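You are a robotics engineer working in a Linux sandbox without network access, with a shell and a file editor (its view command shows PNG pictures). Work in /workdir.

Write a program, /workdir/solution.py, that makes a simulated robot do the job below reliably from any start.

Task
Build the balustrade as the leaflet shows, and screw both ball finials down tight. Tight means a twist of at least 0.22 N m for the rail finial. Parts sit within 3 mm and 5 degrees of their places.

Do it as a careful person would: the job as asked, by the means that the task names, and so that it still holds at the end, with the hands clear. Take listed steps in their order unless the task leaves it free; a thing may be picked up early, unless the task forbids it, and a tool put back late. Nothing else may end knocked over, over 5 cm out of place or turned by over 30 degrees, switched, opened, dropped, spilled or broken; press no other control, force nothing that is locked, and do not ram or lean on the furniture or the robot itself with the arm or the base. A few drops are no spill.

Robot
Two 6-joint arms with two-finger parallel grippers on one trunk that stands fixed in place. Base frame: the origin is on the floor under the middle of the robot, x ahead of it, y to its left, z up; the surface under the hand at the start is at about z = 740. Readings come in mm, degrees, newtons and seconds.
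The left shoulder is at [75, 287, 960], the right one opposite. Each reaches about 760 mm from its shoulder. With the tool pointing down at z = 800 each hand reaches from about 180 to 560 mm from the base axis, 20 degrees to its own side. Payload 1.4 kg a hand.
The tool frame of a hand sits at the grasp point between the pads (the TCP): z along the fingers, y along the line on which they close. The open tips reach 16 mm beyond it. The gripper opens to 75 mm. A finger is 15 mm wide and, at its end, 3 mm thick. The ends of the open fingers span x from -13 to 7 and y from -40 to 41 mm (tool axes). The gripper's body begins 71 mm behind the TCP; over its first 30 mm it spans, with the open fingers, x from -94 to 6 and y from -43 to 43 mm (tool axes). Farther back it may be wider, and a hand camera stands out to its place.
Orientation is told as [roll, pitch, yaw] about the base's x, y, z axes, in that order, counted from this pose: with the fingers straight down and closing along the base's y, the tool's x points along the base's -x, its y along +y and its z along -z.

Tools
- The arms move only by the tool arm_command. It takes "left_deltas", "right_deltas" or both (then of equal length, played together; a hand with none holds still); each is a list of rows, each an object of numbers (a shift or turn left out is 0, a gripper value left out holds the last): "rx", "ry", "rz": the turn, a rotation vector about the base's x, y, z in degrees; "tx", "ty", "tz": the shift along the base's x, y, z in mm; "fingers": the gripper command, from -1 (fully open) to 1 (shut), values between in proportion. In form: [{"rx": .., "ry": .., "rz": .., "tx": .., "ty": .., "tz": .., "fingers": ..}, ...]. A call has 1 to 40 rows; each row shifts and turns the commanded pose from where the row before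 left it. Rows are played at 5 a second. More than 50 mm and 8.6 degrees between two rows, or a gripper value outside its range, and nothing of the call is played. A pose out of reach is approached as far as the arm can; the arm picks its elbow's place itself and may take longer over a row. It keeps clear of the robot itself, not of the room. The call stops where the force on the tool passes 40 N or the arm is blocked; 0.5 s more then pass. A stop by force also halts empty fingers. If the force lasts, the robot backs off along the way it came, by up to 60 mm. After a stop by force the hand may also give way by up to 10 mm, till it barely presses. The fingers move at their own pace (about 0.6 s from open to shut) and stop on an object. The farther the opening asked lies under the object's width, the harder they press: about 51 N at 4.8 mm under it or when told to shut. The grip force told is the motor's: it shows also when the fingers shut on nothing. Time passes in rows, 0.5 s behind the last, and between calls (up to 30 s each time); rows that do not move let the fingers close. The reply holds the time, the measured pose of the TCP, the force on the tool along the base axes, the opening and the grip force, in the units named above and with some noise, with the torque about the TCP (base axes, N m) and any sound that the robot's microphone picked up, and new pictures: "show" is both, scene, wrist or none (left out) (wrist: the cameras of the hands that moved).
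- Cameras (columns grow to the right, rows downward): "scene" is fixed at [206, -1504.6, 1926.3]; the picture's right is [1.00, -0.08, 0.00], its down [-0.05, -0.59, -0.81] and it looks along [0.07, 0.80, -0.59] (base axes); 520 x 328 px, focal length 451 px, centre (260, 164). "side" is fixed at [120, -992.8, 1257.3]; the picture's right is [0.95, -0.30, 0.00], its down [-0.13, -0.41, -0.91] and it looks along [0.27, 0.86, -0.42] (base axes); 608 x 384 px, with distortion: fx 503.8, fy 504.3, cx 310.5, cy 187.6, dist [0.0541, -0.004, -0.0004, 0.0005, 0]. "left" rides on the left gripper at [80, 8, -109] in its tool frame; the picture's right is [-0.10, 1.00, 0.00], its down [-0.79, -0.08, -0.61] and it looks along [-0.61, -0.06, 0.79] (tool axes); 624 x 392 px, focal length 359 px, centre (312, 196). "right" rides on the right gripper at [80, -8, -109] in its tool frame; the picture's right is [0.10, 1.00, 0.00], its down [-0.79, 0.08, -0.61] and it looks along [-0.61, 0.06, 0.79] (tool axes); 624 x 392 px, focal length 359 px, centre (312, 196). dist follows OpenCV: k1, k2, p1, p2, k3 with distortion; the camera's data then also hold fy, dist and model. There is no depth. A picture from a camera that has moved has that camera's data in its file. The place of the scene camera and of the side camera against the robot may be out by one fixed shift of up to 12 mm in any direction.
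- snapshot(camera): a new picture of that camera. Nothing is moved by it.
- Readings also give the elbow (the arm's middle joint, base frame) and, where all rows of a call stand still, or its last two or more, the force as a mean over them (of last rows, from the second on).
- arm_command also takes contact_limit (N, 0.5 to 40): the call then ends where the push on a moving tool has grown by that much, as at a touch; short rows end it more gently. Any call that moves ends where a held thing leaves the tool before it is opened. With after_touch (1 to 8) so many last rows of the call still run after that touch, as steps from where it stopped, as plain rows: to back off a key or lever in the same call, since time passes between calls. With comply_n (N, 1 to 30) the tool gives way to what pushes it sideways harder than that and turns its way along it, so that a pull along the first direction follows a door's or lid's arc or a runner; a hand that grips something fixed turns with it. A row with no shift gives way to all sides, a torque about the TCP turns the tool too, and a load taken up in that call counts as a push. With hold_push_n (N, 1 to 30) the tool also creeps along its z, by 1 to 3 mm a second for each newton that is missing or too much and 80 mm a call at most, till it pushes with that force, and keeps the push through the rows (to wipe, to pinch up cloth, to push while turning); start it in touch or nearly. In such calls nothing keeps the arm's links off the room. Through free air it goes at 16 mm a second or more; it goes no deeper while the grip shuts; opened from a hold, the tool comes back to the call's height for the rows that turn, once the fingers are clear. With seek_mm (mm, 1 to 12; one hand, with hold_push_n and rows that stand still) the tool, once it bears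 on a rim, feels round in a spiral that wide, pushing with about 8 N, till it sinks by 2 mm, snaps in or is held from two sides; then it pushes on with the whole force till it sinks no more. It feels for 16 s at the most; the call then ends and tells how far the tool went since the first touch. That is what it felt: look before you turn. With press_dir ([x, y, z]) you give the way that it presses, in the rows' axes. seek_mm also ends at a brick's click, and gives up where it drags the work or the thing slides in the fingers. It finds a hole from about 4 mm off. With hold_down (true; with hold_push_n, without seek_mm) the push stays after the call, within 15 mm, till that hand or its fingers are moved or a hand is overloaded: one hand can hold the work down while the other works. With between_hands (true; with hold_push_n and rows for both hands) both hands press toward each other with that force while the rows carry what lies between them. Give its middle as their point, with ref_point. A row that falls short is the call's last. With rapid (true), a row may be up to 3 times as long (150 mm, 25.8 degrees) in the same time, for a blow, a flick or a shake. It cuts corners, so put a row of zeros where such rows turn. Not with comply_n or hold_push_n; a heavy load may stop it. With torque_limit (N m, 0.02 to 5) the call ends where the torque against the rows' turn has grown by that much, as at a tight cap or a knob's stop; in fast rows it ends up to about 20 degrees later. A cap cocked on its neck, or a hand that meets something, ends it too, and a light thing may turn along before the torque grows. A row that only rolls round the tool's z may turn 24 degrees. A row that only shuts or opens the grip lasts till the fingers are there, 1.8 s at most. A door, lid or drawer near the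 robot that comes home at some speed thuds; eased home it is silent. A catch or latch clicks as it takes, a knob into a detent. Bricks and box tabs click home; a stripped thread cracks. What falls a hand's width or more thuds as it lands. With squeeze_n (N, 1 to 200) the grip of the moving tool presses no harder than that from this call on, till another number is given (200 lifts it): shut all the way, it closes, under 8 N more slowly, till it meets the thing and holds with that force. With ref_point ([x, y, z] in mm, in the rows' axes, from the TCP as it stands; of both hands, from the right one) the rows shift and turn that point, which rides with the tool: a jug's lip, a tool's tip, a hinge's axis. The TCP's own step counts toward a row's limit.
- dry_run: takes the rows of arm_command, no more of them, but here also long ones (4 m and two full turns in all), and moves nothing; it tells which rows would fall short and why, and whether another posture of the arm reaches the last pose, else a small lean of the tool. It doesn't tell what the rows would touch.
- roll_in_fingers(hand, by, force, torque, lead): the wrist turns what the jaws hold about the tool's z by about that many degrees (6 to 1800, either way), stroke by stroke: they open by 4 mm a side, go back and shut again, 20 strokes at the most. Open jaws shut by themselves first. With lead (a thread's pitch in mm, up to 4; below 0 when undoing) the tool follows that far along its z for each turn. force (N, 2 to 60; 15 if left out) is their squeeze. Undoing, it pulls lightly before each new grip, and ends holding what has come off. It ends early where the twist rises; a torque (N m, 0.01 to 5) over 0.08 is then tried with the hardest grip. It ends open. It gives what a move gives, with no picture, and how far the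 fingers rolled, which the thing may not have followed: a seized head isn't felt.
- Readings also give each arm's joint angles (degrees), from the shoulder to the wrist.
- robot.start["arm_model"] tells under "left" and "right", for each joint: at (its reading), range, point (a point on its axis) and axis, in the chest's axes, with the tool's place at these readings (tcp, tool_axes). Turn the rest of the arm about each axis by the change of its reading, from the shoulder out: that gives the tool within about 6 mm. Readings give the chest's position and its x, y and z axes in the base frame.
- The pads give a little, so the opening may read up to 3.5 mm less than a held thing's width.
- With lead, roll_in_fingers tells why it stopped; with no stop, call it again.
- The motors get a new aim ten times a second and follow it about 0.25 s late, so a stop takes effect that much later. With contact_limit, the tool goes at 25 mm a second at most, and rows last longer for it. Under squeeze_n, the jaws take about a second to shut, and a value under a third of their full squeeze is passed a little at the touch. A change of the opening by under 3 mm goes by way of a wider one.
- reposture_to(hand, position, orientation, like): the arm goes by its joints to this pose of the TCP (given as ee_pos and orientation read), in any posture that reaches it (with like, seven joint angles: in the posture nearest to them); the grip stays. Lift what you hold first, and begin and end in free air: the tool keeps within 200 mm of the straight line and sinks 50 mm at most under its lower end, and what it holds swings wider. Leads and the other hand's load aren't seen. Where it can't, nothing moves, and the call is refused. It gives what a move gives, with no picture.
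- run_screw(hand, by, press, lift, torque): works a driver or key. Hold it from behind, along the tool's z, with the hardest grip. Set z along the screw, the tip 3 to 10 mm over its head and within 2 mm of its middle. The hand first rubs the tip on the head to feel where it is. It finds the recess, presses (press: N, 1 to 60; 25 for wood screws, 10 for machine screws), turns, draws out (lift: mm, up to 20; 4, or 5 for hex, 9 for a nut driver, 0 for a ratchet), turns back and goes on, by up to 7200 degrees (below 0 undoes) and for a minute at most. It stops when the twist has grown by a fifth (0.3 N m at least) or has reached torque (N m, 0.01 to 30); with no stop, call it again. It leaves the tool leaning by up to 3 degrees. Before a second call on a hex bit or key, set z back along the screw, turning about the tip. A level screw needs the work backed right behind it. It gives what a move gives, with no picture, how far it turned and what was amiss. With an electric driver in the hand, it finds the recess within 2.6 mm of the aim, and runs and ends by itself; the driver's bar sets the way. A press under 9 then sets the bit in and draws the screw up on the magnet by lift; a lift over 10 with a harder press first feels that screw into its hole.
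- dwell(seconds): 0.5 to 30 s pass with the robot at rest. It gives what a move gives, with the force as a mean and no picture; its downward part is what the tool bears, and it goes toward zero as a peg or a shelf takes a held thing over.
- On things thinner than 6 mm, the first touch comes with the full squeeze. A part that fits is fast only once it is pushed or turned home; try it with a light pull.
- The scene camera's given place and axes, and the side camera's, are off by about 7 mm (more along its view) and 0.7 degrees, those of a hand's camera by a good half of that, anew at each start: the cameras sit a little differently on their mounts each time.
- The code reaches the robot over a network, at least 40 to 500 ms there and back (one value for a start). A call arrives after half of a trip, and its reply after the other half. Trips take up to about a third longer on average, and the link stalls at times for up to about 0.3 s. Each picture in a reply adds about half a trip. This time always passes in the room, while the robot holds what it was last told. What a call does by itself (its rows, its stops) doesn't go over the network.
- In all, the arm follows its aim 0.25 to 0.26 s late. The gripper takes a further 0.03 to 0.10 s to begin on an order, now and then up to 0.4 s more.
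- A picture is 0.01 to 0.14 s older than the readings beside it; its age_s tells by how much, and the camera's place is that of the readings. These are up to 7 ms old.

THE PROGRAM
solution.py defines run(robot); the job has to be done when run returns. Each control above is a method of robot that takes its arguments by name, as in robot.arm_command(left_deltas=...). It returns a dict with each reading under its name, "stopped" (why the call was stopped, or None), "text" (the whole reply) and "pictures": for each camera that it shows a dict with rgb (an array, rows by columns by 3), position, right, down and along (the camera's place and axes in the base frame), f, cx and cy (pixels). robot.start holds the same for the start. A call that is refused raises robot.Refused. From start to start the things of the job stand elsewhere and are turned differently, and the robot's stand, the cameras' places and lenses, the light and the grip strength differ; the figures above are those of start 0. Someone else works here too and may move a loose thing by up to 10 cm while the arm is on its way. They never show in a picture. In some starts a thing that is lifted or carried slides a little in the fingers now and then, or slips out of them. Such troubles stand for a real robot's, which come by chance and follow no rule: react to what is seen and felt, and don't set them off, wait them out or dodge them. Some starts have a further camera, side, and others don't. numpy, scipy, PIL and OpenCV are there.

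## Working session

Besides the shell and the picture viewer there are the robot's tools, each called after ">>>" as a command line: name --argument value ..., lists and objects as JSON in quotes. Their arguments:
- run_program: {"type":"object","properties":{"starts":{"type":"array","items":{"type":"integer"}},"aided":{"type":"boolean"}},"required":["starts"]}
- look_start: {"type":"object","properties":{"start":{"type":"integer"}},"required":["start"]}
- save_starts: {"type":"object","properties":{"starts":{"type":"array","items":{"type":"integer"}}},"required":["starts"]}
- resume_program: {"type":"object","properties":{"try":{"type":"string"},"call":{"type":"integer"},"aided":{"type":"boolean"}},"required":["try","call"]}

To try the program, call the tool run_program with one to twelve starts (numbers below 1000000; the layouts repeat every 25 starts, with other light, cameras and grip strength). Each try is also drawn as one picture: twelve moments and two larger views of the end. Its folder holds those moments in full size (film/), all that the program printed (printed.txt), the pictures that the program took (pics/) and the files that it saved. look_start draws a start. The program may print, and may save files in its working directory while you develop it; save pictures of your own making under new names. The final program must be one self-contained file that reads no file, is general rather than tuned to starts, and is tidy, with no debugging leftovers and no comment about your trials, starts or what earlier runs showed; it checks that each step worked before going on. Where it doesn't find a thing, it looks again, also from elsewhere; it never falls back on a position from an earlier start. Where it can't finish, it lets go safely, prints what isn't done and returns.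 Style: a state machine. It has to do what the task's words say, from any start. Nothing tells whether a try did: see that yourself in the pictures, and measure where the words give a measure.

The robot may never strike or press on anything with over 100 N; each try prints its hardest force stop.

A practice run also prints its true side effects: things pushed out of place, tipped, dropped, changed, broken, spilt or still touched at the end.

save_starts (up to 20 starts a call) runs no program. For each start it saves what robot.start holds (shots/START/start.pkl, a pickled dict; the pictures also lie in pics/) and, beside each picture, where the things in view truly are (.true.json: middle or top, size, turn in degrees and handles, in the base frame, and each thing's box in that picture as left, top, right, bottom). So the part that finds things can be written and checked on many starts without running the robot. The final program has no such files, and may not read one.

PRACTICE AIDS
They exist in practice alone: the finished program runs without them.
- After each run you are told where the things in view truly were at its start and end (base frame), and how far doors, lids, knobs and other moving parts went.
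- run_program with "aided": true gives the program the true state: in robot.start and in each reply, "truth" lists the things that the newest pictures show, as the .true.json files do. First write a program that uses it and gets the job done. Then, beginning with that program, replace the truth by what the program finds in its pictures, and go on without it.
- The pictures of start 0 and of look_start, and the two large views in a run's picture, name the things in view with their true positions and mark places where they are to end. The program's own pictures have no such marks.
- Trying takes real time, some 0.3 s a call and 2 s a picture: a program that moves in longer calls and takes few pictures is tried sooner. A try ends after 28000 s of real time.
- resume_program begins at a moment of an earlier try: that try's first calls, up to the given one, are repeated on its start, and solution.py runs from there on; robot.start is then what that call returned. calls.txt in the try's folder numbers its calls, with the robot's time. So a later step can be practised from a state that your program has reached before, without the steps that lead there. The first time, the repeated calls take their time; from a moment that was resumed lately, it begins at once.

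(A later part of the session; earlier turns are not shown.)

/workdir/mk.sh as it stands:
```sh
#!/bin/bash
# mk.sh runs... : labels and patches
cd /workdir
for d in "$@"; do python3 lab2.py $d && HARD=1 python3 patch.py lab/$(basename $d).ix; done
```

>>> run_program --starts '[125,127,128,132,126,130,131,134,138,142,143,145]' --aided true

```text
start 125: the program ran to its end; ended at 1630 s after 617 calls; force stops 0; side effects: none; picture: runs/017_start125/film.png
truly, at the start (base frame, mm): balustrade base middle [389.0, -48.0, 844.0], turned 93.0 degrees; post foot cover middle [319.0, 243.0, 764.0], turned 120.0 degrees; post foot cover middle [211.0, 284.0, 764.0], turned 46.0 degrees; plain baluster middle [454.0, 360.0, 837.0], turned -85.0 degrees; plain baluster middle [459.0, 300.0, 837.0], turned -85.0 degrees; plain baluster middle [464.0, 241.0, 837.0], turned -85.0 degrees; baluster sleeve middle [558.0, 90.0, 763.0], turned -71.0 degrees; baluster cup middle [313.0, 430.0, 755.0], turned -69.0 degrees; baluster sleeve middle [184.0, -18.0, 763.0], turned -103.0 degrees; baluster bead middle [522.0, -15.0, 756.0], turned -40.0 degrees; baluster bead middle [493.0, -277.0, 771.0], turned 75.0 degrees; slim urn middle [482.0, -354.0, 786.0], turned 59.0 degrees; top rail middle [258.0, -14.0, 771.0], turned -84.0 degrees; finial collar middle [240.0, -275.0, 761.0], turned -90.0 degrees; finial collar middle [240.0, -345.0, 761.0], turned -90.0 degrees; rail finial middle [367.0, -490.0, 763.0], turned -150.0 degrees
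truly, at the end (base frame, mm): balustrade base middle [389.0, -49.0, 844.0], turned 93.0 degrees; post foot cover middle [382.0, 76.0, 789.0], turned -111.0 degrees; post foot cover middle [395.0, -173.0, 789.0], turned 6.0 degrees; plain baluster middle [389.0, -49.0, 837.0], turned -100.0 degrees; plain baluster middle [392.0, -109.0, 837.0], turned -148.0 degrees; plain baluster middle [386.0, 11.0, 837.0], turned -113.0 degrees; baluster sleeve middle [386.0, 11.0, 803.0], turned 46.0 degrees; baluster cup middle [389.0, -48.0, 795.0], turned 25.0 degrees; baluster sleeve middle [392.0, -109.0, 803.0], turned -9.0 degrees; baluster bead middle [386.0, 11.0, 842.0], turned -66.0 degrees; baluster bead middle [392.0, -109.0, 842.0], turned 133.0 degrees; slim urn middle [389.0, -48.0, 841.0], turned -5.0 degrees; top rail middle [388.0, -48.0, 919.0], turned -87.0 degrees; finial collar middle [382.0, 76.0, 934.0], turned -45.0 degrees; finial collar middle [396.0, -173.0, 934.0], turned -179.0 degrees; rail finial middle [395.0, -174.0, 963.0], turned -9.0 degrees
filled 18 troubles 1 cpu 49

start 127: the program ran to its end; ended at 871 s after 387 calls; force stops 0; side effects: bal rail0 is still touched; picture: runs/017_start127/film.png
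truly, at the start (base frame, mm): balustrade base middle [515.0, -37.0, 844.0], turned -91.0 degrees; post foot cover middle [586.0, 258.0, 749.0], turned -110.0 degrees; post foot cover middle [386.0, 70.0, 749.0], turned -48.0 degrees; plain baluster middle [498.0, 355.0, 837.0], turned -88.0 degrees; plain baluster middle [500.0, 295.0, 837.0], turned -88.0 degrees; plain baluster middle [501.0, 235.0, 837.0], turned -88.0 degrees; baluster sleeve middle [578.0, 327.0, 763.0], turned 3.0 degrees; baluster cup middle [410.0, 273.0, 770.0], turned -93.0 degrees; baluster sleeve middle [315.0, 194.0, 778.0], turned 123.0 degrees; baluster bead middle [378.0, -191.0, 756.0], turned 163.0 degrees; baluster bead middle [578.0, -364.0, 756.0], turned -78.0 degrees; slim urn middle [371.0, -274.0, 786.0], turned 13.0 degrees; top rail middle [303.0, -28.0, 771.0], turned -89.0 degrees; finial collar middle [369.0, -50.0, 746.0], turned -81.0 degrees; finial collar middle [381.0, -134.0, 746.0], turned -89.0 degrees; rail finial middle [301.0, -364.0, 778.0], turned 162.0 degrees
truly, at the end (base frame, mm): balustrade base middle [499.0, -35.0, 844.0], turned -98.0 degrees; post foot cover middle [515.0, 88.0, 789.0], turned -162.0 degrees; post foot cover middle [482.0, -160.0, 789.0], turned -86.0 degrees; plain baluster middle [499.0, -35.0, 837.0], turned -103.0 degrees; plain baluster middle [505.0, 24.0, 837.0], turned -76.0 degrees; plain baluster middle [491.0, -95.0, 837.0], turned -138.0 degrees; baluster sleeve middle [506.0, 24.0, 803.0], turned 37.0 degrees; baluster cup middle [499.0, -35.0, 795.0], turned -178.0 degrees; baluster sleeve middle [491.0, -95.0, 803.0], turned 61.0 degrees; baluster bead middle [491.0, -95.0, 842.0], turned 129.0 degrees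; baluster bead middle [505.0, 24.0, 842.0], turned -92.0 degrees; slim urn middle [499.0, -36.0, 841.0], turned 36.0 degrees; top rail middle [309.0, -22.0, 823.0], turned -89.0 degrees; finial collar middle [369.0, -50.0, 746.0], turned -81.0 degrees; finial collar middle [381.0, -134.0, 746.0], turned -89.0 degrees; rail finial middle [301.0, -364.0, 778.0], turned 162.0 degrees
filled 11 troubles 9 cpu 37

start 128: the program ran to its end; ended at 1727 s after 590 calls; force stops 0; side effects: none; picture: runs/017_start128/film.png
truly, at the start (base frame, mm): balustrade base middle [450.0, 10.0, 844.0], turned -90.0 degrees; post foot cover middle [268.0, 270.0, 764.0], turned -66.0 degrees; post foot cover middle [253.0, 495.0, 749.0], turned 52.0 degrees; plain baluster middle [430.0, 404.0, 837.0], turned -90.0 degrees; plain baluster middle [430.0, 344.0, 837.0], turned -90.0 degrees; plain baluster middle [430.0, 284.0, 837.0], turned -90.0 degrees; baluster sleeve middle [551.0, 262.0, 763.0], turned -18.0 degrees; baluster cup middle [347.0, -1.0, 755.0], turned -25.0 degrees; baluster sleeve middle [333.0, 171.0, 763.0], turned -128.0 degrees; baluster bead middle [200.0, -363.0, 771.0], turned 126.0 degrees; baluster bead middle [291.0, -325.0, 771.0], turned 71.0 degrees; slim urn middle [557.0, 7.0, 771.0], turned -77.0 degrees; top rail middle [253.0, 9.0, 771.0], turned -87.0 degrees; finial collar middle [226.0, -221.0, 761.0], turned -91.0 degrees; finial collar middle [263.0, -445.0, 746.0], turned -15.0 degrees; rail finial middle [373.0, -431.0, 763.0], turned -32.0 degrees
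truly, at the end (base frame, mm): balustrade base middle [451.0, 10.0, 844.0], turned -90.0 degrees; post foot cover middle [451.0, -116.0, 789.0], turned -107.0 degrees; post foot cover middle [450.0, 135.0, 789.0], turned 142.0 degrees; plain baluster middle [451.0, 10.0, 837.0], turned -130.0 degrees; plain baluster middle [451.0, -50.0, 837.0], turned -59.0 degrees; baluster sleeve middle [450.0, 69.0, 803.0], turned -36.0 degrees; baluster cup middle [450.0, 9.0, 795.0], turned -8.0 degrees; baluster sleeve middle [450.0, -50.0, 803.0], turned 156.0 degrees; baluster bead middle [450.0, 69.0, 842.0], turned -83.0 degrees; baluster bead middle [451.0, -50.0, 842.0], turned 17.0 degrees; slim urn middle [451.0, 9.0, 841.0], turned -138.0 degrees; top rail middle [451.0, 9.0, 919.0], turned -90.0 degrees; finial collar middle [450.0, 135.0, 934.0], turned -84.0 degrees; finial collar middle [452.0, -115.0, 934.0], turned 26.0 degrees; rail finial middle [450.0, 135.0, 963.0], turned 3.0 degrees; rail finial middle [451.0, -115.0, 963.0], turned -92.0 degrees
filled 18 troubles 0 cpu 43

start 132: the program ran to its end; ended at 1730 s after 671 calls; force stops 0; side effects: none; picture: runs/017_start132/film.png
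truly, at the start (base frame, mm): balustrade base middle [500.0, 60.0, 844.0], turned -90.0 degrees; post foot cover middle [371.0, 531.0, 749.0], turned -112.0 degrees; post foot cover middle [373.0, 308.0, 764.0], turned -3.0 degrees; plain baluster middle [510.0, 425.0, 837.0], turned -90.0 degrees; plain baluster middle [510.0, 365.0, 837.0], turned -90.0 degrees; plain baluster middle [510.0, 305.0, 837.0], turned -90.0 degrees; baluster sleeve middle [405.0, 124.0, 763.0], turned 174.0 degrees; baluster cup middle [394.0, 207.0, 755.0], turned 18.0 degrees; baluster sleeve middle [380.0, 47.0, 763.0], turned -94.0 degrees; baluster bead middle [363.0, -174.0, 771.0], turned -98.0 degrees; baluster bead middle [480.0, -150.0, 771.0], turned -157.0 degrees; slim urn middle [515.0, -343.0, 786.0], turned 26.0 degrees; top rail middle [311.0, 77.0, 771.0], turned -89.0 degrees; finial collar middle [350.0, -405.0, 746.0], turned 36.0 degrees; finial collar middle [290.0, -245.0, 761.0], turned -90.0 degrees; rail finial middle [238.0, -322.0, 763.0], turned -173.0 degrees
truly, at the end (base frame, mm): balustrade base middle [499.0, 57.0, 844.0], turned -90.0 degrees; post foot cover middle [500.0, -68.0, 789.0], turned -142.0 degrees; post foot cover middle [499.0, 182.0, 789.0], turned -21.0 degrees; plain baluster middle [499.0, -3.0, 837.0], turned -95.0 degrees; plain baluster middle [499.0, 57.0, 837.0], turned -118.0 degrees; plain baluster middle [499.0, 117.0, 837.0], turned -121.0 degrees; baluster sleeve middle [499.0, 117.0, 803.0], turned 168.0 degrees; baluster cup middle [499.0, 57.0, 795.0], turned 96.0 degrees; baluster sleeve middle [499.0, -3.0, 803.0], turned -16.0 degrees; baluster bead middle [500.0, 117.0, 842.0], turned -70.0 degrees; baluster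 bead middle [499.0, -3.0, 842.0], turned 149.0 degrees; slim urn middle [498.0, 57.0, 841.0], turned -5.0 degrees; top rail middle [499.0, 58.0, 919.0], turned 90.0 degrees; finial collar middle [499.0, -68.0, 934.0], turned -159.0 degrees; finial collar middle [498.0, 181.0, 934.0], turned -96.0 degrees; rail finial middle [499.0, -68.0, 963.0], turned -80.0 degrees
filled 18 troubles 3 cpu 47

start 126: the program ran to its end; ended at 1922 s after 689 calls; force stops 0; side effects: none; picture: runs/017_start126/film.png
truly, at the start (base frame, mm): balustrade base middle [467.0, -37.0, 844.0], turned -89.0 degrees; post foot cover middle [275.0, 304.0, 764.0], turned -20.0 degrees; post foot cover middle [497.0, 197.0, 749.0], turned 14.0 degrees; plain baluster middle [440.0, 343.0, 837.0], turned -94.0 degrees; plain baluster middle [436.0, 283.0, 837.0], turned -94.0 degrees; plain baluster middle [432.0, 223.0, 837.0], turned -94.0 degrees; baluster sleeve middle [378.0, 175.0, 778.0], turned 1.0 degrees; baluster cup middle [372.0, 420.0, 762.0], turned 48.0 degrees; baluster sleeve middle [216.0, 114.0, 763.0], turned -1.0 degrees; baluster bead middle [448.0, -305.0, 771.0], turned -16.0 degrees; baluster bead middle [380.0, -504.0, 756.0], turned -44.0 degrees; slim urn middle [489.0, -407.0, 786.0], turned -147.0 degrees; top rail middle [260.0, -40.0, 771.0], turned -90.0 degrees; finial collar middle [240.0, -275.0, 761.0], turned -90.0 degrees; finial collar middle [343.0, -104.0, 746.0], turned -174.0 degrees; rail finial middle [339.0, -316.0, 778.0], turned 73.0 degrees
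truly, at the end (base frame, mm): balustrade base middle [467.0, -38.0, 844.0], turned -88.0 degrees; post foot cover middle [463.0, 87.0, 789.0], turned -61.0 degrees; plain baluster middle [466.0, 22.0, 837.0], turned -157.0 degrees; plain baluster middle [467.0, -38.0, 837.0], turned -111.0 degrees; plain baluster middle [469.0, -98.0, 837.0], turned -147.0 degrees; baluster sleeve middle [466.0, 22.0, 803.0], turned -63.0 degrees; baluster cup middle [467.0, -38.0, 795.0], turned -12.0 degrees; baluster sleeve middle [469.0, -98.0, 803.0], turned -152.0 degrees; baluster bead middle [468.0, -98.0, 842.0], turned 40.0 degrees; baluster bead middle [466.0, 22.0, 842.0], turned 107.0 degrees; slim urn middle [467.0, -38.0, 841.0], turned 160.0 degrees; top rail middle [467.0, -38.0, 919.0], turned -89.0 degrees; finial collar middle [471.0, -163.0, 934.0], turned -82.0 degrees; finial collar middle [465.0, 87.0, 934.0], turned 135.0 degrees; rail finial middle [464.0, 87.0, 963.0], turned -147.0 degrees; rail finial middle [471.0, -163.0, 963.0], turned 44.0 degrees
filled 18 troubles 1 cpu 52

start 130: the program ran to its end; ended at 920 s after 366 calls; force stops 0; side effects: none; picture: runs/017_start130/film.png
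truly, at the start (base frame, mm): balustrade base middle [512.0, -145.0, 844.0], turned -93.0 degrees; post foot cover middle [383.0, 156.0, 764.0], turned -19.0 degrees; post foot cover middle [315.0, 317.0, 749.0], turned 70.0 degrees; plain baluster middle [508.0, 213.0, 837.0], turned -93.0 degrees; plain baluster middle [505.0, 153.0, 837.0], turned -93.0 degrees; plain baluster middle [503.0, 93.0, 837.0], turned -93.0 degrees; baluster sleeve middle [258.0, -18.0, 763.0], turned 169.0 degrees; baluster cup middle [407.0, 307.0, 758.0], turned 178.0 degrees; baluster sleeve middle [503.0, 47.0, 778.0], turned -172.0 degrees; baluster bead middle [468.0, -344.0, 771.0], turned 172.0 degrees; baluster bead middle [375.0, -597.0, 756.0], turned -57.0 degrees; slim urn middle [443.0, -640.0, 771.0], turned -127.0 degrees; top rail middle [319.0, -148.0, 771.0], turned -92.0 degrees; finial collar middle [290.0, -375.0, 761.0], turned -90.0 degrees; finial collar middle [394.0, -265.0, 746.0], turned 176.0 degrees; rail finial middle [542.0, -524.0, 778.0], turned 37.0 degrees
truly, at the end (base frame, mm): balustrade base middle [512.0, -145.0, 844.0], turned -93.0 degrees; post foot cover middle [504.0, -270.0, 789.0], turned -64.0 degrees; post foot cover middle [520.0, -20.0, 789.0], turned 96.0 degrees; plain baluster middle [516.0, -85.0, 837.0], turned -138.0 degrees; plain baluster middle [513.0, -145.0, 837.0], turned -138.0 degrees; plain baluster middle [509.0, -205.0, 837.0], turned -162.0 degrees; baluster sleeve middle [258.0, -18.0, 763.0], turned 169.0 degrees; baluster cup middle [278.0, 199.0, 770.0], turned -6.0 degrees; baluster sleeve middle [503.0, 47.0, 778.0], turned -172.0 degrees; baluster bead middle [468.0, -344.0, 771.0], turned 172.0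 degrees; baluster bead middle [375.0, -597.0, 756.0], turned -57.0 degrees; slim urn middle [443.0, -640.0, 771.0], turned -127.0 degrees; top rail middle [319.0, -148.0, 771.0], turned -92.0 degrees; finial collar middle [290.0, -375.0, 761.0], turned -90.0 degrees; finial collar middle [394.0, -265.0, 746.0], turned 176.0 degrees; rail finial middle [542.0, -524.0, 778.0], turned 37.0 degrees
filled 5 troubles 0 cpu 100

start 131: the program ran to its end; ended at 1672 s after 663 calls; force stops 0; side effects: none; picture: runs/017_start131/film.png
truly, at the start (base frame, mm): balustrade base middle [480.0, -13.0, 844.0], turned 16.0 degrees; post foot cover middle [480.0, 194.0, 764.0], turned 93.0 degrees; post foot cover middle [369.0, 441.0, 757.0], turned -18.0 degrees; plain baluster middle [468.0, 365.0, 837.0], turned -89.0 degrees; plain baluster middle [468.0, 305.0, 837.0], turned -89.0 degrees; plain baluster middle [469.0, 245.0, 837.0], turned -89.0 degrees; baluster sleeve middle [269.0, 291.0, 778.0], turned 9.0 degrees; baluster cup middle [229.0, 367.0, 770.0], turned -19.0 degrees; baluster sleeve middle [283.0, 454.0, 763.0], turned 179.0 degrees; baluster bead middle [228.0, -401.0, 771.0], turned 2.0 degrees; baluster bead middle [481.0, -248.0, 771.0], turned -94.0 degrees; slim urn middle [434.0, -344.0, 786.0], turned -47.0 degrees; top rail middle [253.0, 9.0, 771.0], turned -92.0 degrees; finial collar middle [265.0, -226.0, 761.0], turned -93.0 degrees; finial collar middle [261.0, -296.0, 761.0], turned -93.0 degrees; rail finial middle [213.0, -185.0, 763.0], turned -150.0 degrees
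truly, at the end (base frame, mm): balustrade base middle [466.0, 14.0, 844.0], turned 28.0 degrees; post foot cover middle [356.0, -46.0, 789.0], turned 26.0 degrees; post foot cover middle [576.0, 73.0, 789.0], turned 118.0 degrees; plain baluster middle [466.0, 14.0, 837.0], turned 168.0 degrees; plain baluster middle [519.0, 42.0, 837.0], turned -108.0 degrees; plain baluster middle [414.0, -15.0, 837.0], turned -168.0 degrees; baluster sleeve middle [413.0, -15.0, 803.0], turned 63.0 degrees; baluster cup middle [467.0, 14.0, 795.0], turned -2.0 degrees; baluster sleeve middle [519.0, 42.0, 803.0], turned 148.0 degrees; baluster bead middle [413.0, -15.0, 842.0], turned 7.0 degrees; baluster bead middle [518.0, 42.0, 842.0], turned -17.0 degrees; slim urn middle [467.0, 14.0, 841.0], turned -55.0 degrees; top rail middle [465.0, 14.0, 919.0], turned -152.0 degrees; finial collar middle [575.0, 73.0, 934.0], turned -9.0 degrees; finial collar middle [357.0, -46.0, 934.0], turned 32.0 degrees; rail finial middle [576.0, 73.0, 963.0], turned -17.0 degrees
filled 18 troubles 1 cpu 47

start 134: the program ran to its end; ended at 1951 s after 783 calls; force stops 0; side effects: none; picture: runs/017_start134/film.png
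truly, at the start (base frame, mm): balustrade base middle [562.0, -104.0, 844.0], turned 2.0 degrees; post foot cover middle [407.0, 365.0, 749.0], turned 174.0 degrees; post foot cover middle [212.0, 68.0, 749.0], turned 177.0 degrees; plain baluster middle [460.0, 275.0, 837.0], turned -90.0 degrees; plain baluster middle [460.0, 215.0, 837.0], turned -90.0 degrees; plain baluster middle [460.0, 155.0, 837.0], turned -90.0 degrees; baluster sleeve middle [527.0, 347.0, 763.0], turned 91.0 degrees; baluster cup middle [516.0, 154.0, 763.0], turned -142.0 degrees; baluster sleeve middle [193.0, 359.0, 763.0], turned 54.0 degrees; baluster bead middle [284.0, -530.0, 756.0], turned -167.0 degrees; baluster bead middle [307.0, -384.0, 771.0], turned 0.0 degrees; slim urn middle [446.0, -344.0, 786.0], turned -111.0 degrees; top rail middle [277.0, -119.0, 761.0], turned -60.0 degrees; finial collar middle [240.0, -325.0, 761.0], turned -90.0 degrees; finial collar middle [240.0, -395.0, 761.0], turned -90.0 degrees; rail finial middle [508.0, -181.0, 757.0], turned 13.0 degrees
truly, at the end (base frame, mm): balustrade base middle [476.0, -107.0, 844.0], turned 0.0 degrees; post foot cover middle [351.0, -107.0, 789.0], turned 138.0 degrees; post foot cover middle [601.0, -108.0, 789.0], turned 105.0 degrees; plain baluster middle [476.0, -107.0, 837.0], turned -91.0 degrees; plain baluster middle [416.0, -107.0, 837.0], turned 174.0 degrees; plain baluster middle [536.0, -107.0, 837.0], turned -66.0 degrees; baluster sleeve middle [416.0, -107.0, 803.0], turned 31.0 degrees; baluster cup middle [476.0, -108.0, 795.0], turned 70.0 degrees; baluster sleeve middle [536.0, -108.0, 803.0], turned -53.0 degrees; baluster bead middle [536.0, -107.0, 842.0], turned -168.0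 degrees; baluster bead middle [416.0, -107.0, 842.0], turned -25.0 degrees; slim urn middle [475.0, -107.0, 841.0], turned -148.0 degrees; top rail middle [477.0, -108.0, 919.0], turned 0.0 degrees; finial collar middle [350.0, -107.0, 934.0], turned 18.0 degrees; finial collar middle [601.0, -107.0, 934.0], turned 18.0 degrees; rail finial middle [351.0, -107.0, 963.0], turned -124.0 degrees
filled 18 troubles 1 cpu 60

start 138: the program ran to its end; ended at 1002 s after 458 calls; force stops 0; side effects: none; picture: runs/017_start138/film.png
truly, at the start (base frame, mm): balustrade base middle [450.0, -40.0, 844.0], turned -90.0 degrees; post foot cover middle [366.0, 382.0, 764.0], turned -166.0 degrees; post foot cover middle [210.0, 387.0, 761.0], turned 75.0 degrees; plain baluster middle [451.0, 337.0, 837.0], turned -87.0 degrees; plain baluster middle [454.0, 277.0, 837.0], turned -87.0 degrees; plain baluster middle [457.0, 217.0, 837.0], turned -87.0 degrees; baluster sleeve middle [495.0, 179.0, 778.0], turned 13.0 degrees; baluster cup middle [542.0, 252.0, 755.0], turned 25.0 degrees; baluster sleeve middle [331.0, 210.0, 778.0], turned -134.0 degrees; baluster bead middle [287.0, -505.0, 756.0], turned -13.0 degrees; baluster bead middle [214.0, -170.0, 756.0], turned 50.0 degrees; slim urn middle [533.0, -316.0, 762.0], turned 75.0 degrees; top rail middle [273.0, -11.0, 761.0], turned -122.0 degrees; finial collar middle [240.0, -275.0, 761.0], turned -90.0 degrees; finial collar middle [240.0, -345.0, 761.0], turned -90.0 degrees; rail finial middle [446.0, -237.0, 778.0], turned 69.0 degrees
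truly, at the end (base frame, mm): balustrade base middle [450.0, -40.0, 844.0], turned -90.0 degrees; post foot cover middle [450.0, -165.0, 789.0], turned 177.0 degrees; post foot cover middle [450.0, 85.0, 789.0], turned 144.0 degrees; plain baluster middle [450.0, 20.0, 837.0], turned -141.0 degrees; plain baluster middle [449.0, -39.0, 837.0], turned -141.0 degrees; plain baluster middle [449.0, -100.0, 837.0], turned -58.0 degrees; baluster sleeve middle [450.0, 20.0, 803.0], turned 18.0 degrees; baluster cup middle [449.0, -40.0, 795.0], turned 6.0 degrees; baluster sleeve middle [449.0, -100.0, 803.0], turned -176.0 degrees; baluster bead middle [448.0, -100.0, 842.0], turned 101.0 degrees; baluster bead middle [214.0, -170.0, 756.0], turned 50.0 degrees; slim urn middle [449.0, -39.0, 841.0], turned -149.0 degrees; top rail middle [273.0, -11.0, 761.0], turned -122.0 degrees; finial collar middle [378.0, -379.0, 761.0], turned -125.0 degrees; finial collar middle [240.0, -345.0, 761.0], turned -90.0 degrees; rail finial middle [446.0, -237.0, 778.0], turned 69.0 degrees
filled 10 troubles 9 cpu 45

start 142: the program ran to its end; ended at 1629 s after 637 calls; force stops 0; side effects: none; picture: runs/017_start142/film.png
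truly, at the start (base frame, mm): balustrade base middle [470.0, -51.0, 844.0], turned -91.0 degrees; post foot cover middle [450.0, 422.0, 749.0], turned 14.0 degrees; post foot cover middle [531.0, 270.0, 749.0], turned 117.0 degrees; plain baluster middle [454.0, 320.0, 837.0], turned -87.0 degrees; plain baluster middle [457.0, 260.0, 837.0], turned -87.0 degrees; plain baluster middle [461.0, 200.0, 837.0], turned -87.0 degrees; baluster sleeve middle [272.0, 267.0, 778.0], turned -30.0 degrees; baluster cup middle [311.0, 351.0, 770.0], turned -146.0 degrees; baluster sleeve middle [334.0, 429.0, 763.0], turned -48.0 degrees; baluster bead middle [204.0, -494.0, 756.0], turned 13.0 degrees; baluster bead middle [435.0, -271.0, 771.0], turned -108.0 degrees; slim urn middle [278.0, -280.0, 786.0], turned 53.0 degrees; top rail middle [261.0, -61.0, 771.0], turned -88.0 degrees; finial collar middle [212.0, -289.0, 761.0], turned -90.0 degrees; finial collar middle [212.0, -359.0, 761.0], turned -90.0 degrees; rail finial middle [335.0, -137.0, 763.0], turned 19.0 degrees
truly, at the end (base frame, mm): balustrade base middle [470.0, -52.0, 844.0], turned -91.0 degrees; post foot cover middle [468.0, -177.0, 789.0], turned -17.0 degrees; post foot cover middle [471.0, 72.0, 789.0], turned 52.0 degrees; plain baluster middle [471.0, 8.0, 837.0], turned -67.0 degrees; plain baluster middle [470.0, -52.0, 837.0], turned -166.0 degrees; plain baluster middle [469.0, -112.0, 837.0], turned -129.0 degrees; baluster sleeve middle [470.0, 8.0, 803.0], turned 25.0 degrees; baluster cup middle [469.0, -52.0, 795.0], turned -105.0 degrees; baluster sleeve middle [469.0, -112.0, 803.0], turned -18.0 degrees; baluster bead middle [469.0, -112.0, 842.0], turned 163.0 degrees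; baluster bead middle [470.0, 8.0, 842.0], turned -103.0 degrees; slim urn middle [469.0, -52.0, 841.0], turned 95.0 degrees; top rail middle [470.0, -51.0, 919.0], turned -91.0 degrees; finial collar middle [472.0, 73.0, 934.0], turned -37.0 degrees; finial collar middle [469.0, -177.0, 934.0], turned 179.0 degrees; rail finial middle [469.0, -177.0, 963.0], turned 109.0 degrees
filled 18 troubles 1 cpu 45

start 143: the program ran to its end; ended at 2132 s after 881 calls; force stops 1, the hardest at 40 N; side effects: none; picture: runs/017_start143/film.png
truly, at the start (base frame, mm): balustrade base middle [504.0, 26.0, 844.0], turned 172.0 degrees; post foot cover middle [526.0, 339.0, 749.0], turned 125.0 degrees; post foot cover middle [235.0, 377.0, 764.0], turned 65.0 degrees; plain baluster middle [460.0, 375.0, 837.0], turned -90.0 degrees; plain baluster middle [460.0, 315.0, 837.0], turned -90.0 degrees; plain baluster middle [460.0, 255.0, 837.0], turned -90.0 degrees; baluster sleeve middle [458.0, 450.0, 763.0], turned 120.0 degrees; baluster cup middle [305.0, 265.0, 770.0], turned -144.0 degrees; baluster sleeve middle [411.0, 357.0, 778.0], turned -94.0 degrees; baluster bead middle [455.0, -394.0, 771.0], turned 49.0 degrees; baluster bead middle [324.0, -366.0, 771.0], turned 20.0 degrees; slim urn middle [535.0, -245.0, 761.0], turned -114.0 degrees; top rail middle [285.0, 5.0, 771.0], turned -96.0 degrees; finial collar middle [240.0, -225.0, 761.0], turned -90.0 degrees; finial collar middle [219.0, -443.0, 746.0], turned 80.0 degrees; rail finial middle [393.0, -201.0, 778.0], turned -171.0 degrees
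truly, at the end (base frame, mm): balustrade base middle [478.0, -13.0, 844.0], turned 153.0 degrees; post foot cover middle [367.0, 43.0, 789.0], turned 49.0 degrees; post foot cover middle [589.0, -69.0, 789.0], turned 29.0 degrees; plain baluster middle [425.0, 14.0, 837.0], turned -150.0 degrees; plain baluster middle [478.0, -13.0, 837.0], turned -176.0 degrees; plain baluster middle [532.0, -40.0, 837.0], turned -143.0 degrees; baluster sleeve middle [531.0, -40.0, 803.0], turned 21.0 degrees; baluster cup middle [478.0, -13.0, 795.0], turned -134.0 degrees; baluster sleeve middle [425.0, 14.0, 803.0], turned -118.0 degrees; baluster bead middle [425.0, 14.0, 842.0], turned 70.0 degrees; baluster bead middle [532.0, -39.0, 842.0], turned 29.0 degrees; slim urn middle [479.0, -13.0, 841.0], turned -115.0 degrees; top rail middle [479.0, -13.0, 919.0], turned -27.0 degrees; finial collar middle [589.0, -69.0, 934.0], turned -142.0 degrees; finial collar middle [367.0, 43.0, 934.0], turned 120.0 degrees; rail finial middle [590.0, -69.0, 963.0], turned 175.0 degrees
filled 18 troubles 4 cpu 64

start 145: the program ran to its end; ended at 1713 s after 663 calls; force stops 0; side effects: none; picture: runs/017_start145/film.png
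truly, at the start (base frame, mm): balustrade base middle [506.0, 0.0, 844.0], turned -89.0 degrees; post foot cover middle [449.0, 311.0, 764.0], turned -23.0 degrees; post foot cover middle [275.0, 243.0, 764.0], turned 19.0 degrees; plain baluster middle [510.0, 374.0, 837.0], turned -90.0 degrees; plain baluster middle [511.0, 314.0, 837.0], turned -90.0 degrees; plain baluster middle [511.0, 254.0, 837.0], turned -90.0 degrees; baluster sleeve middle [416.0, 161.0, 751.0], turned -179.0 degrees; baluster cup middle [424.0, 485.0, 755.0], turned -115.0 degrees; baluster sleeve middle [252.0, 392.0, 778.0], turned 127.0 degrees; baluster bead middle [389.0, -81.0, 756.0], turned -11.0 degrees; baluster bead middle [288.0, -310.0, 771.0], turned 69.0 degrees; slim urn middle [532.0, -342.0, 786.0], turned -46.0 degrees; top rail middle [304.0, -10.0, 771.0], turned -90.0 degrees; finial collar middle [290.0, -225.0, 761.0], turned -90.0 degrees; finial collar middle [298.0, -448.0, 746.0], turned 78.0 degrees; rail finial middle [341.0, -200.0, 778.0], turned -80.0 degrees
truly, at the end (base frame, mm): balustrade base middle [496.0, 2.0, 844.0], turned -82.0 degrees; post foot cover middle [479.0, 126.0, 789.0], turned -22.0 degrees; post foot cover middle [512.0, -122.0, 789.0], turned 20.0 degrees; plain baluster middle [488.0, 61.0, 837.0], turned -135.0 degrees; plain baluster middle [496.0, 2.0, 837.0], turned -113.0 degrees; plain baluster middle [504.0, -58.0, 837.0], turned -65.0 degrees; baluster sleeve middle [503.0, -58.0, 803.0], turned 50.0 degrees; baluster cup middle [496.0, 1.0, 795.0], turned -30.0 degrees; baluster sleeve middle [488.0, 61.0, 803.0], turned 57.0 degrees; baluster bead middle [488.0, 61.0, 842.0], turned 3.0 degrees; baluster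 bead middle [504.0, -57.0, 842.0], turned 142.0 degrees; slim urn middle [496.0, 1.0, 841.0], turned -69.0 degrees; top rail middle [496.0, 2.0, 919.0], turned -83.0 degrees; finial collar middle [480.0, 125.0, 934.0], turned -101.0 degrees; finial collar middle [513.0, -122.0, 934.0], turned 139.0 degrees; rail finial middle [480.0, 125.0, 963.0], turned -9.0 degrees
filled 18 troubles 0 cpu 52
```

```bash
cd /workdir && tail -2 net/g4.log; (BOOST="{'014_':2,'015_':2,'016_':3}" nohup sh -c './mk.sh runs/017_start*' > mk.log 2>&1 &) ; for s in 125 126 128 143; do echo == $s; grep TIGHTEN runs/017_start$s/dev.txt | cut -c1-900; done; grep -h Trouble runs/017_start*/dev.txt | wc -l; for s in 125 126 131 132 134 142 143; do echo == $s; grep Trouble runs/017_start$s/dev.txt | cut -c1-330; done
```

```text
35 min step 10378 ce 0.1235 hit 0.9749 off 0.0615 scale 0.0457 axis 0.1407
done 10517
== 125
1334/516 TIGHTEN |0.05 23 -150  |0.08 23 -150  |0.10 23 -150  |0.07 23 -150  |0.08 23 -150  |0.10 23 -150  |0.08 23 -150  |0.09 23 -150  |0.08 23 -150  |0.10 23 -150  |0.11 23 -150  |0.13 23 -150  |0.06 23 -150  |0.09 23 -150  |-0.25 23 -150 S:stopped in row 13 (left hand): |-0.31 23 -150 S:stopped in row 5 (left hand):  look 225.1 
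1619/611 TIGHTEN |0.07 230 -81  |0.12 230 139  |0.05 229 0  |0.10 229 -139  |0.11 228 81  |0.08 228 -59  |0.09 227 162  |0.12 227 22  |0.09 226 -117  |0.08 226 104  |0.07 225 -35  |0.09 225 -175  |0.09 224 46  |0.08 224 -93  |0.08 223 129  |0.05 223 -8 S:stopped in row 22 (right hand) |0.02 223 -9 S:stopped in row 4 (right hand): look 224.4 true [ 0.1 -0.6] z223 t0
== 126
1547/570 TIGHTEN |-0.03 230 139  |0.05 230 7  |0.07 229 -121  |0.07 229 110  |0.11 228 -18  |0.05 228 -147  |0.07 227 86  |0.10 227 -39  |0.07 227 -167  |0.10 226 65  |0.13 226 -62  |0.08 225 177  |0.06 225 62  |0.07 224 -46  |0.12 224 -160  |0.07 224 94  |0.11 223 -11  |0.10 223 -114  |-0.39 223 -145 S:stopped in row 11 (left hand): |-0.55 223 -147 S:stopped in row 4 (left hand):  look 224.6 true [-0.  -0.8] z223 t0
1909/683 TIGHTEN |0.03 223 -147  |0.08 223 -147  |0.07 223 -147  |0.12 223 -147  |0.08 223 -147  |0.04 223 -147  |0.07 223 -147  |0.12 223 -147  |0.08 223 -147  |0.05 223 -147  |0.07 223 -147  |0.09 223 -147  |0.07 223 -147  |0.10 223 -147  |0.08 223 -147  |-0.28 223 -147 S:stopped in row 20 (right hand) |-0.15 223 -147 S:stopped in row 4 (right hand): look 224.0 
== 128
1383/491 TIGHTEN |0.03 23 -32  |0.05 23 -32  |0.07 23 -32  |0.09 23 -32  |0.08 23 -32  |0.09 23 -32  |0.08 23 -32  |0.10 23 -32  |0.07 23 -32  |0.04 23 -32  |0.05 23 -32  |0.07 23 -32  |0.07 23 -32  |0.04 23 -32  |0.05 23 -32  |-0.31 23 -32 S:stopped in row 17 (right hand) |-0.38 23 -32 S:stopped in row 5 (right hand): look 224.9 
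1715/584 TIGHTEN |0.05 230 -73  |0.07 230 147  |0.06 229 10  |0.06 229 -129  |0.08 228 91  |0.11 228 -48  |0.07 227 172  |0.10 227 32  |0.10 226 -108  |0.07 226 112  |0.11 225 -28  |0.06 225 -168  |0.09 224 53  |0.07 224 -87  |0.06 223 134  |-0.38 223 6 S:stopped in row 20 (left hand): |-0.44 223 3 S:stopped in row 4 (left hand):  look 224.8 true [0. 1.] z223 t0
== 143
1844/784 TIGHTEN |0.07 230 103  |0.14 230 35  |0.12 230 -35  |0.10 229 -105  |0.11 229 -175  |0.11 229 116  |0.07 229 46  |0.11 228 -25  |0.09 228 -94  |0.12 228 -165  |0.12 228 125  |0.11 227 55  |0.11 227 -14  |0.08 227 -84  |0.11 227 -152  |0.09 226 138  |0.15 226 69  |0.10 226 2  |0.13 226 -68  |0.14 226 -136  |0.11 225 157  |0.11 225 91  |0.11 225 30  |0.09 225 -35  |0.15 224 -95  |0.11 224 -156  |0.13 224 141  |0.10 224 79  |0.09 224 15  |0.14 223 -40  |0.12 223 -100  |0.17 223 -163  |-0.29 223 177 S:stopped in row 5 (right hand): |-0.39 223 175 S:stopped in row 4 (right hand): look 222.6 true [-0.2  1.8] z223 t0
2121/876 TIGHTEN |0.03 223 175  |0.15 223 175  |0.09 223 175  |0.09 223 175  |0.06 223 175  |0.11 223 175  |0.05 223 175  |0.11 223 175  |0.13 223 175  |0.06 223 175  |0.09 223 175  |0.07 223 175  |0.08 223 175  |0.10 223 175  |0.07 223 175  |-0.27 223 175 S:stopped in row 19 (left hand): |-0.43 223 175 S:stopped in row 4 (left hand):  look 223.3 
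30
== 125
169/71 PICK cover L-10 [212. 286. 764.] t0 REST Trouble: the cover is gone.
== 126
572/221 PICK cup L-40 [300. 358. 770.] t0  Trouble: the cup is no longer where it was.
== 131
1032/434 PICK finial L50 [ 213. -186.  763.] t0  Trouble: the left arm finds no clear way.
== 132
815/347 FIT x0 drop0 load [-2.1  0.   1.5] e [1.2 0.1 0.3] seen [0, -1] entry true [-1.  0.] z216 t0 WIGGLE 2 7.0 WIGGLE 3.5 8.2 WIGGLE 5 7.6 Trouble: the rail does not go in.
866/370 FIT x0 drop0 load [-2.3 -0.   3. ] e [1.3 0.7 3.8] seen [0, -1] entry true [-1.  0.] z216 t0 WIGGLE 2 5.0 WIGGLE 3.5 6.5 WIGGLE 5 5.7 Trouble: the rail does not go in.
920/394 FIT x0 drop0 load [-2.7 -0.1  3.7] e [1.1 0.6 2. ] seen [0, -1] entry true [-1.  0.] z217 t0 WIGGLE 2 4.4 WIGGLE 3.5 5.4 WIGGLE 5 5.0 Trouble: the rail does not go in.
== 134
865/345 PICK sleeve L55 [529. 347. 763.] t0  Trouble: the fingers do not get round the sleeve.
== 142
924/390 PICK collar L45 [ 212. -289.  761.] t0  Trouble: the left arm was held up: out of reach.
== 143
240/102 FIT x125 drop15 Trouble: the right arm was held up: stopped in row 9 (right hand): the held thing left the tool; the commanded pose is now the measured one.
1285/549 PICK collar L40 [ 340. -101.  746.] t0  Trouble: the fingers do not get round the collar.
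1337/569 PICK collar L40 [ 345. -104.  750.] t0  Trouble: the fingers do not get round the collar.
1383/587 PICK collar L40 [ 355. -107.  746.] t0  Trouble: the left arm was held up: stopped in row 9 (left hand): the force on the tool passed its limit at 40 N (the readings are from after the stop); the commanded pose is now the measured one.
```

```bash
cd /workdir && for s in 127 130 138; do echo == $s; tail -22 runs/017_start$s/dev.txt | cut -c1-260; done; cat runs/017_start130/printed.txt
```

```text
== 127
575/242 CHECK look 63.4 true [-0.5 -0.4] z63 t0 Step 4: the sleeve is in place.
602/252 PICK sleeve L55 [579. 327. 763.] t0  e [ 0.5  0.1 -0. ] gap 21.8
633/267 FIT x60 drop6 load [ 7.9 -0.   7. ] e [ 0.5 -0.6 -0.1] seen [0] entry true [-0.6  1.3] z206 t0 rel true [-0.6  1.3] z68 t0
637/269 CHECK look 62.7 true [-0.6  1.3] z63 t0 Step 4: the sleeve is in place.
678/283 PICK urn L60 [ 371. -273.  786.] t0  e [-2.1 -1.   0. ] gap 44.4
708/298 FIT x0 drop0 load [ 2.  -0.1  3.3] e [ 0.8 -0.   0.1] seen [0] entry true [0. 0.] z213 t1 rel true [0. 0.] z101 t2
711/300 CHECK look 101.1 true [-1.  -0.1] z101 t0 Step 5: the urn is in place.
739/310 PICK bead R20 [ 378. -190.  756.] t0  e [-0.3  0.8  0.5] gap 37.4
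765/323 FIT x-60 drop15 load [0.2 0.  5.1] e [ 0.2 -1.2  1.1] seen [0] entry true [-0.5 -0.4] z198 t0 rel true [-0.5 -0.4] z116 t0
768/325 CHECK look 102.7 true [-0.5 -0.4] z102 t0 Step 5: the bead is in place.
787/333 PICK bead R45 [ 578. -363.  756.] t0  e [-0.5 -0.2  0.6] gap 37.2
808/344 FIT x60 drop0 load [ 2.5 -0.1 10.4] e [0.2 0.8 0.2] seen [0] entry true [0.3 2.4] z197 t0 rel true [-0.7  2.3] z102 t0
811/346 CHECK look 101.9 true [-0.7  2.3] z102 t0 Step 5: the bead is in place.
842/359 PICK rail R35 [304. -28. 771.] t0  e [-1.2 -0.4 -0.1] gap 35.9
842/359 SET_DOWN Trouble: there is no place to set the rail down.
846/363 SET_DOWN Trouble: there is no place to set the rail down.
850/367 SET_DOWN Trouble: there is no place to set the rail down.
854/371 SET_DOWN Trouble: there is no place to set the rail down.
858/375 SET_DOWN Trouble: there is no place to set the rail down.
862/379 SET_DOWN Trouble: there is no place to set the rail down.
866/383 SET_DOWN Trouble: there is no place to set the rail down.
870/387 SET_DOWN Trouble: there is no place to set the rail down.
== 130
802/320 SEARCH
814/323 SEARCH
818/325 SEARCH
823/327 SEARCH
833/330 SEARCH
840/332 SEARCH
846/334 SEARCH
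850/336 SEARCH
855/338 SEARCH
858/340 SEARCH
864/342 SEARCH
869/344 SEARCH
875/346 SEARCH
879/348 SEARCH
883/350 SEARCH
887/352 SEARCH
893/354 SEARCH
899/356 SEARCH
905/358 SEARCH
909/360 SEARCH
909/360 SEARCH
920/366 FINISH Not done: step 4, the cup is not in place. Not done: step 4, the sleeve is not in place. Not done: step 4, the sleeve is not in place. Not done: step 5, the urn is not in place. Not done: step 5, the bead is not in place. Not done: step 5, the b
== 138
705/305 FIT x60 drop6 load [ 8.  -0.   8.6] e [1.9 0.4 0.7] seen [0] entry true [-1. -1.] z205 t1 rel true [0. 1.] z68 t0
708/307 CHECK look 62.5 true [ 0. -0.] z63 t0 Step 4: the sleeve is in place.
742/319 PICK urn R110 [ 536. -317.  761.] t82 REST e [ 2.9 -0.5 -0.8] gap 44.2
759/326 SET_DOWN load [ 3.  -0.1  4.3] e [1.1 2.2 0.1] seen [0] rel 
769/332 PICK urn R55 [328. -85. 753.] t72 REST Trouble: the urn has been moved.
791/346 PICK urn R55 [328. -89. 760.] t69 REST e [ 0.5  1.1 -0.3] gap 43.9
806/353 SET_DOWN load [2.  0.2 3.6] e [0.7 1.  1.7] seen [0] rel 
839/364 PICK urn L60 [302. 298. 786.] t0  e [1.5 2.2 0. ] gap 43.9
863/376 FIT x0 drop0 load [ 1.9 -0.1  3.3] e [ 1.  -0.7  0.5] seen [0] entry true [2. 2.] z214 t1 rel true [1. 2.] z101 t1
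867/378 CHECK look 101.0 true [1. 1.] z101 t0 Step 5: the urn is in place.
895/389 PICK bead R20 [ 288. -505.  757.] t0  e [-0.1  0.2  0.5] gap 38.0
918/400 FIT x-60 drop15 load [-0.5  0.1  5.6] e [-0.  -0.8  0.9] seen [0] entry true [1. 1.] z198 t0 rel true [0. 2.] z117 t0
921/402 CHECK look 102.6 true [0. 2.] z102 t0 Step 5: the bead is in place.
941/412 PICK collar R0 [ 240. -275.  761.] t0 REST e [ 0.3 -0.5  0.1] gap 33.3
953/419 SET_DOWN load [ 2.9 -0.  13.7] e [-1.2  0.1  0.4] seen [0] rel 
957/421 CHOOSE Trouble: there is no way to take the bead to its seat.
964/427 CHOOSE Trouble: there is no way to take the bead to its seat.
972/433 CHOOSE Trouble: there is no way to take the bead to its seat.
979/439 CHOOSE Trouble: there is no way to take the bead to its seat.
987/446 CHOOSE Trouble: there is no way to take the bead to its seat.
994/452 CHOOSE Trouble: there is no way to take the bead to its seat.
1002/458 CHOOSE Trouble: there is no way to take the bead to its seat.
filled 5 troubles 0 cpu 100
```

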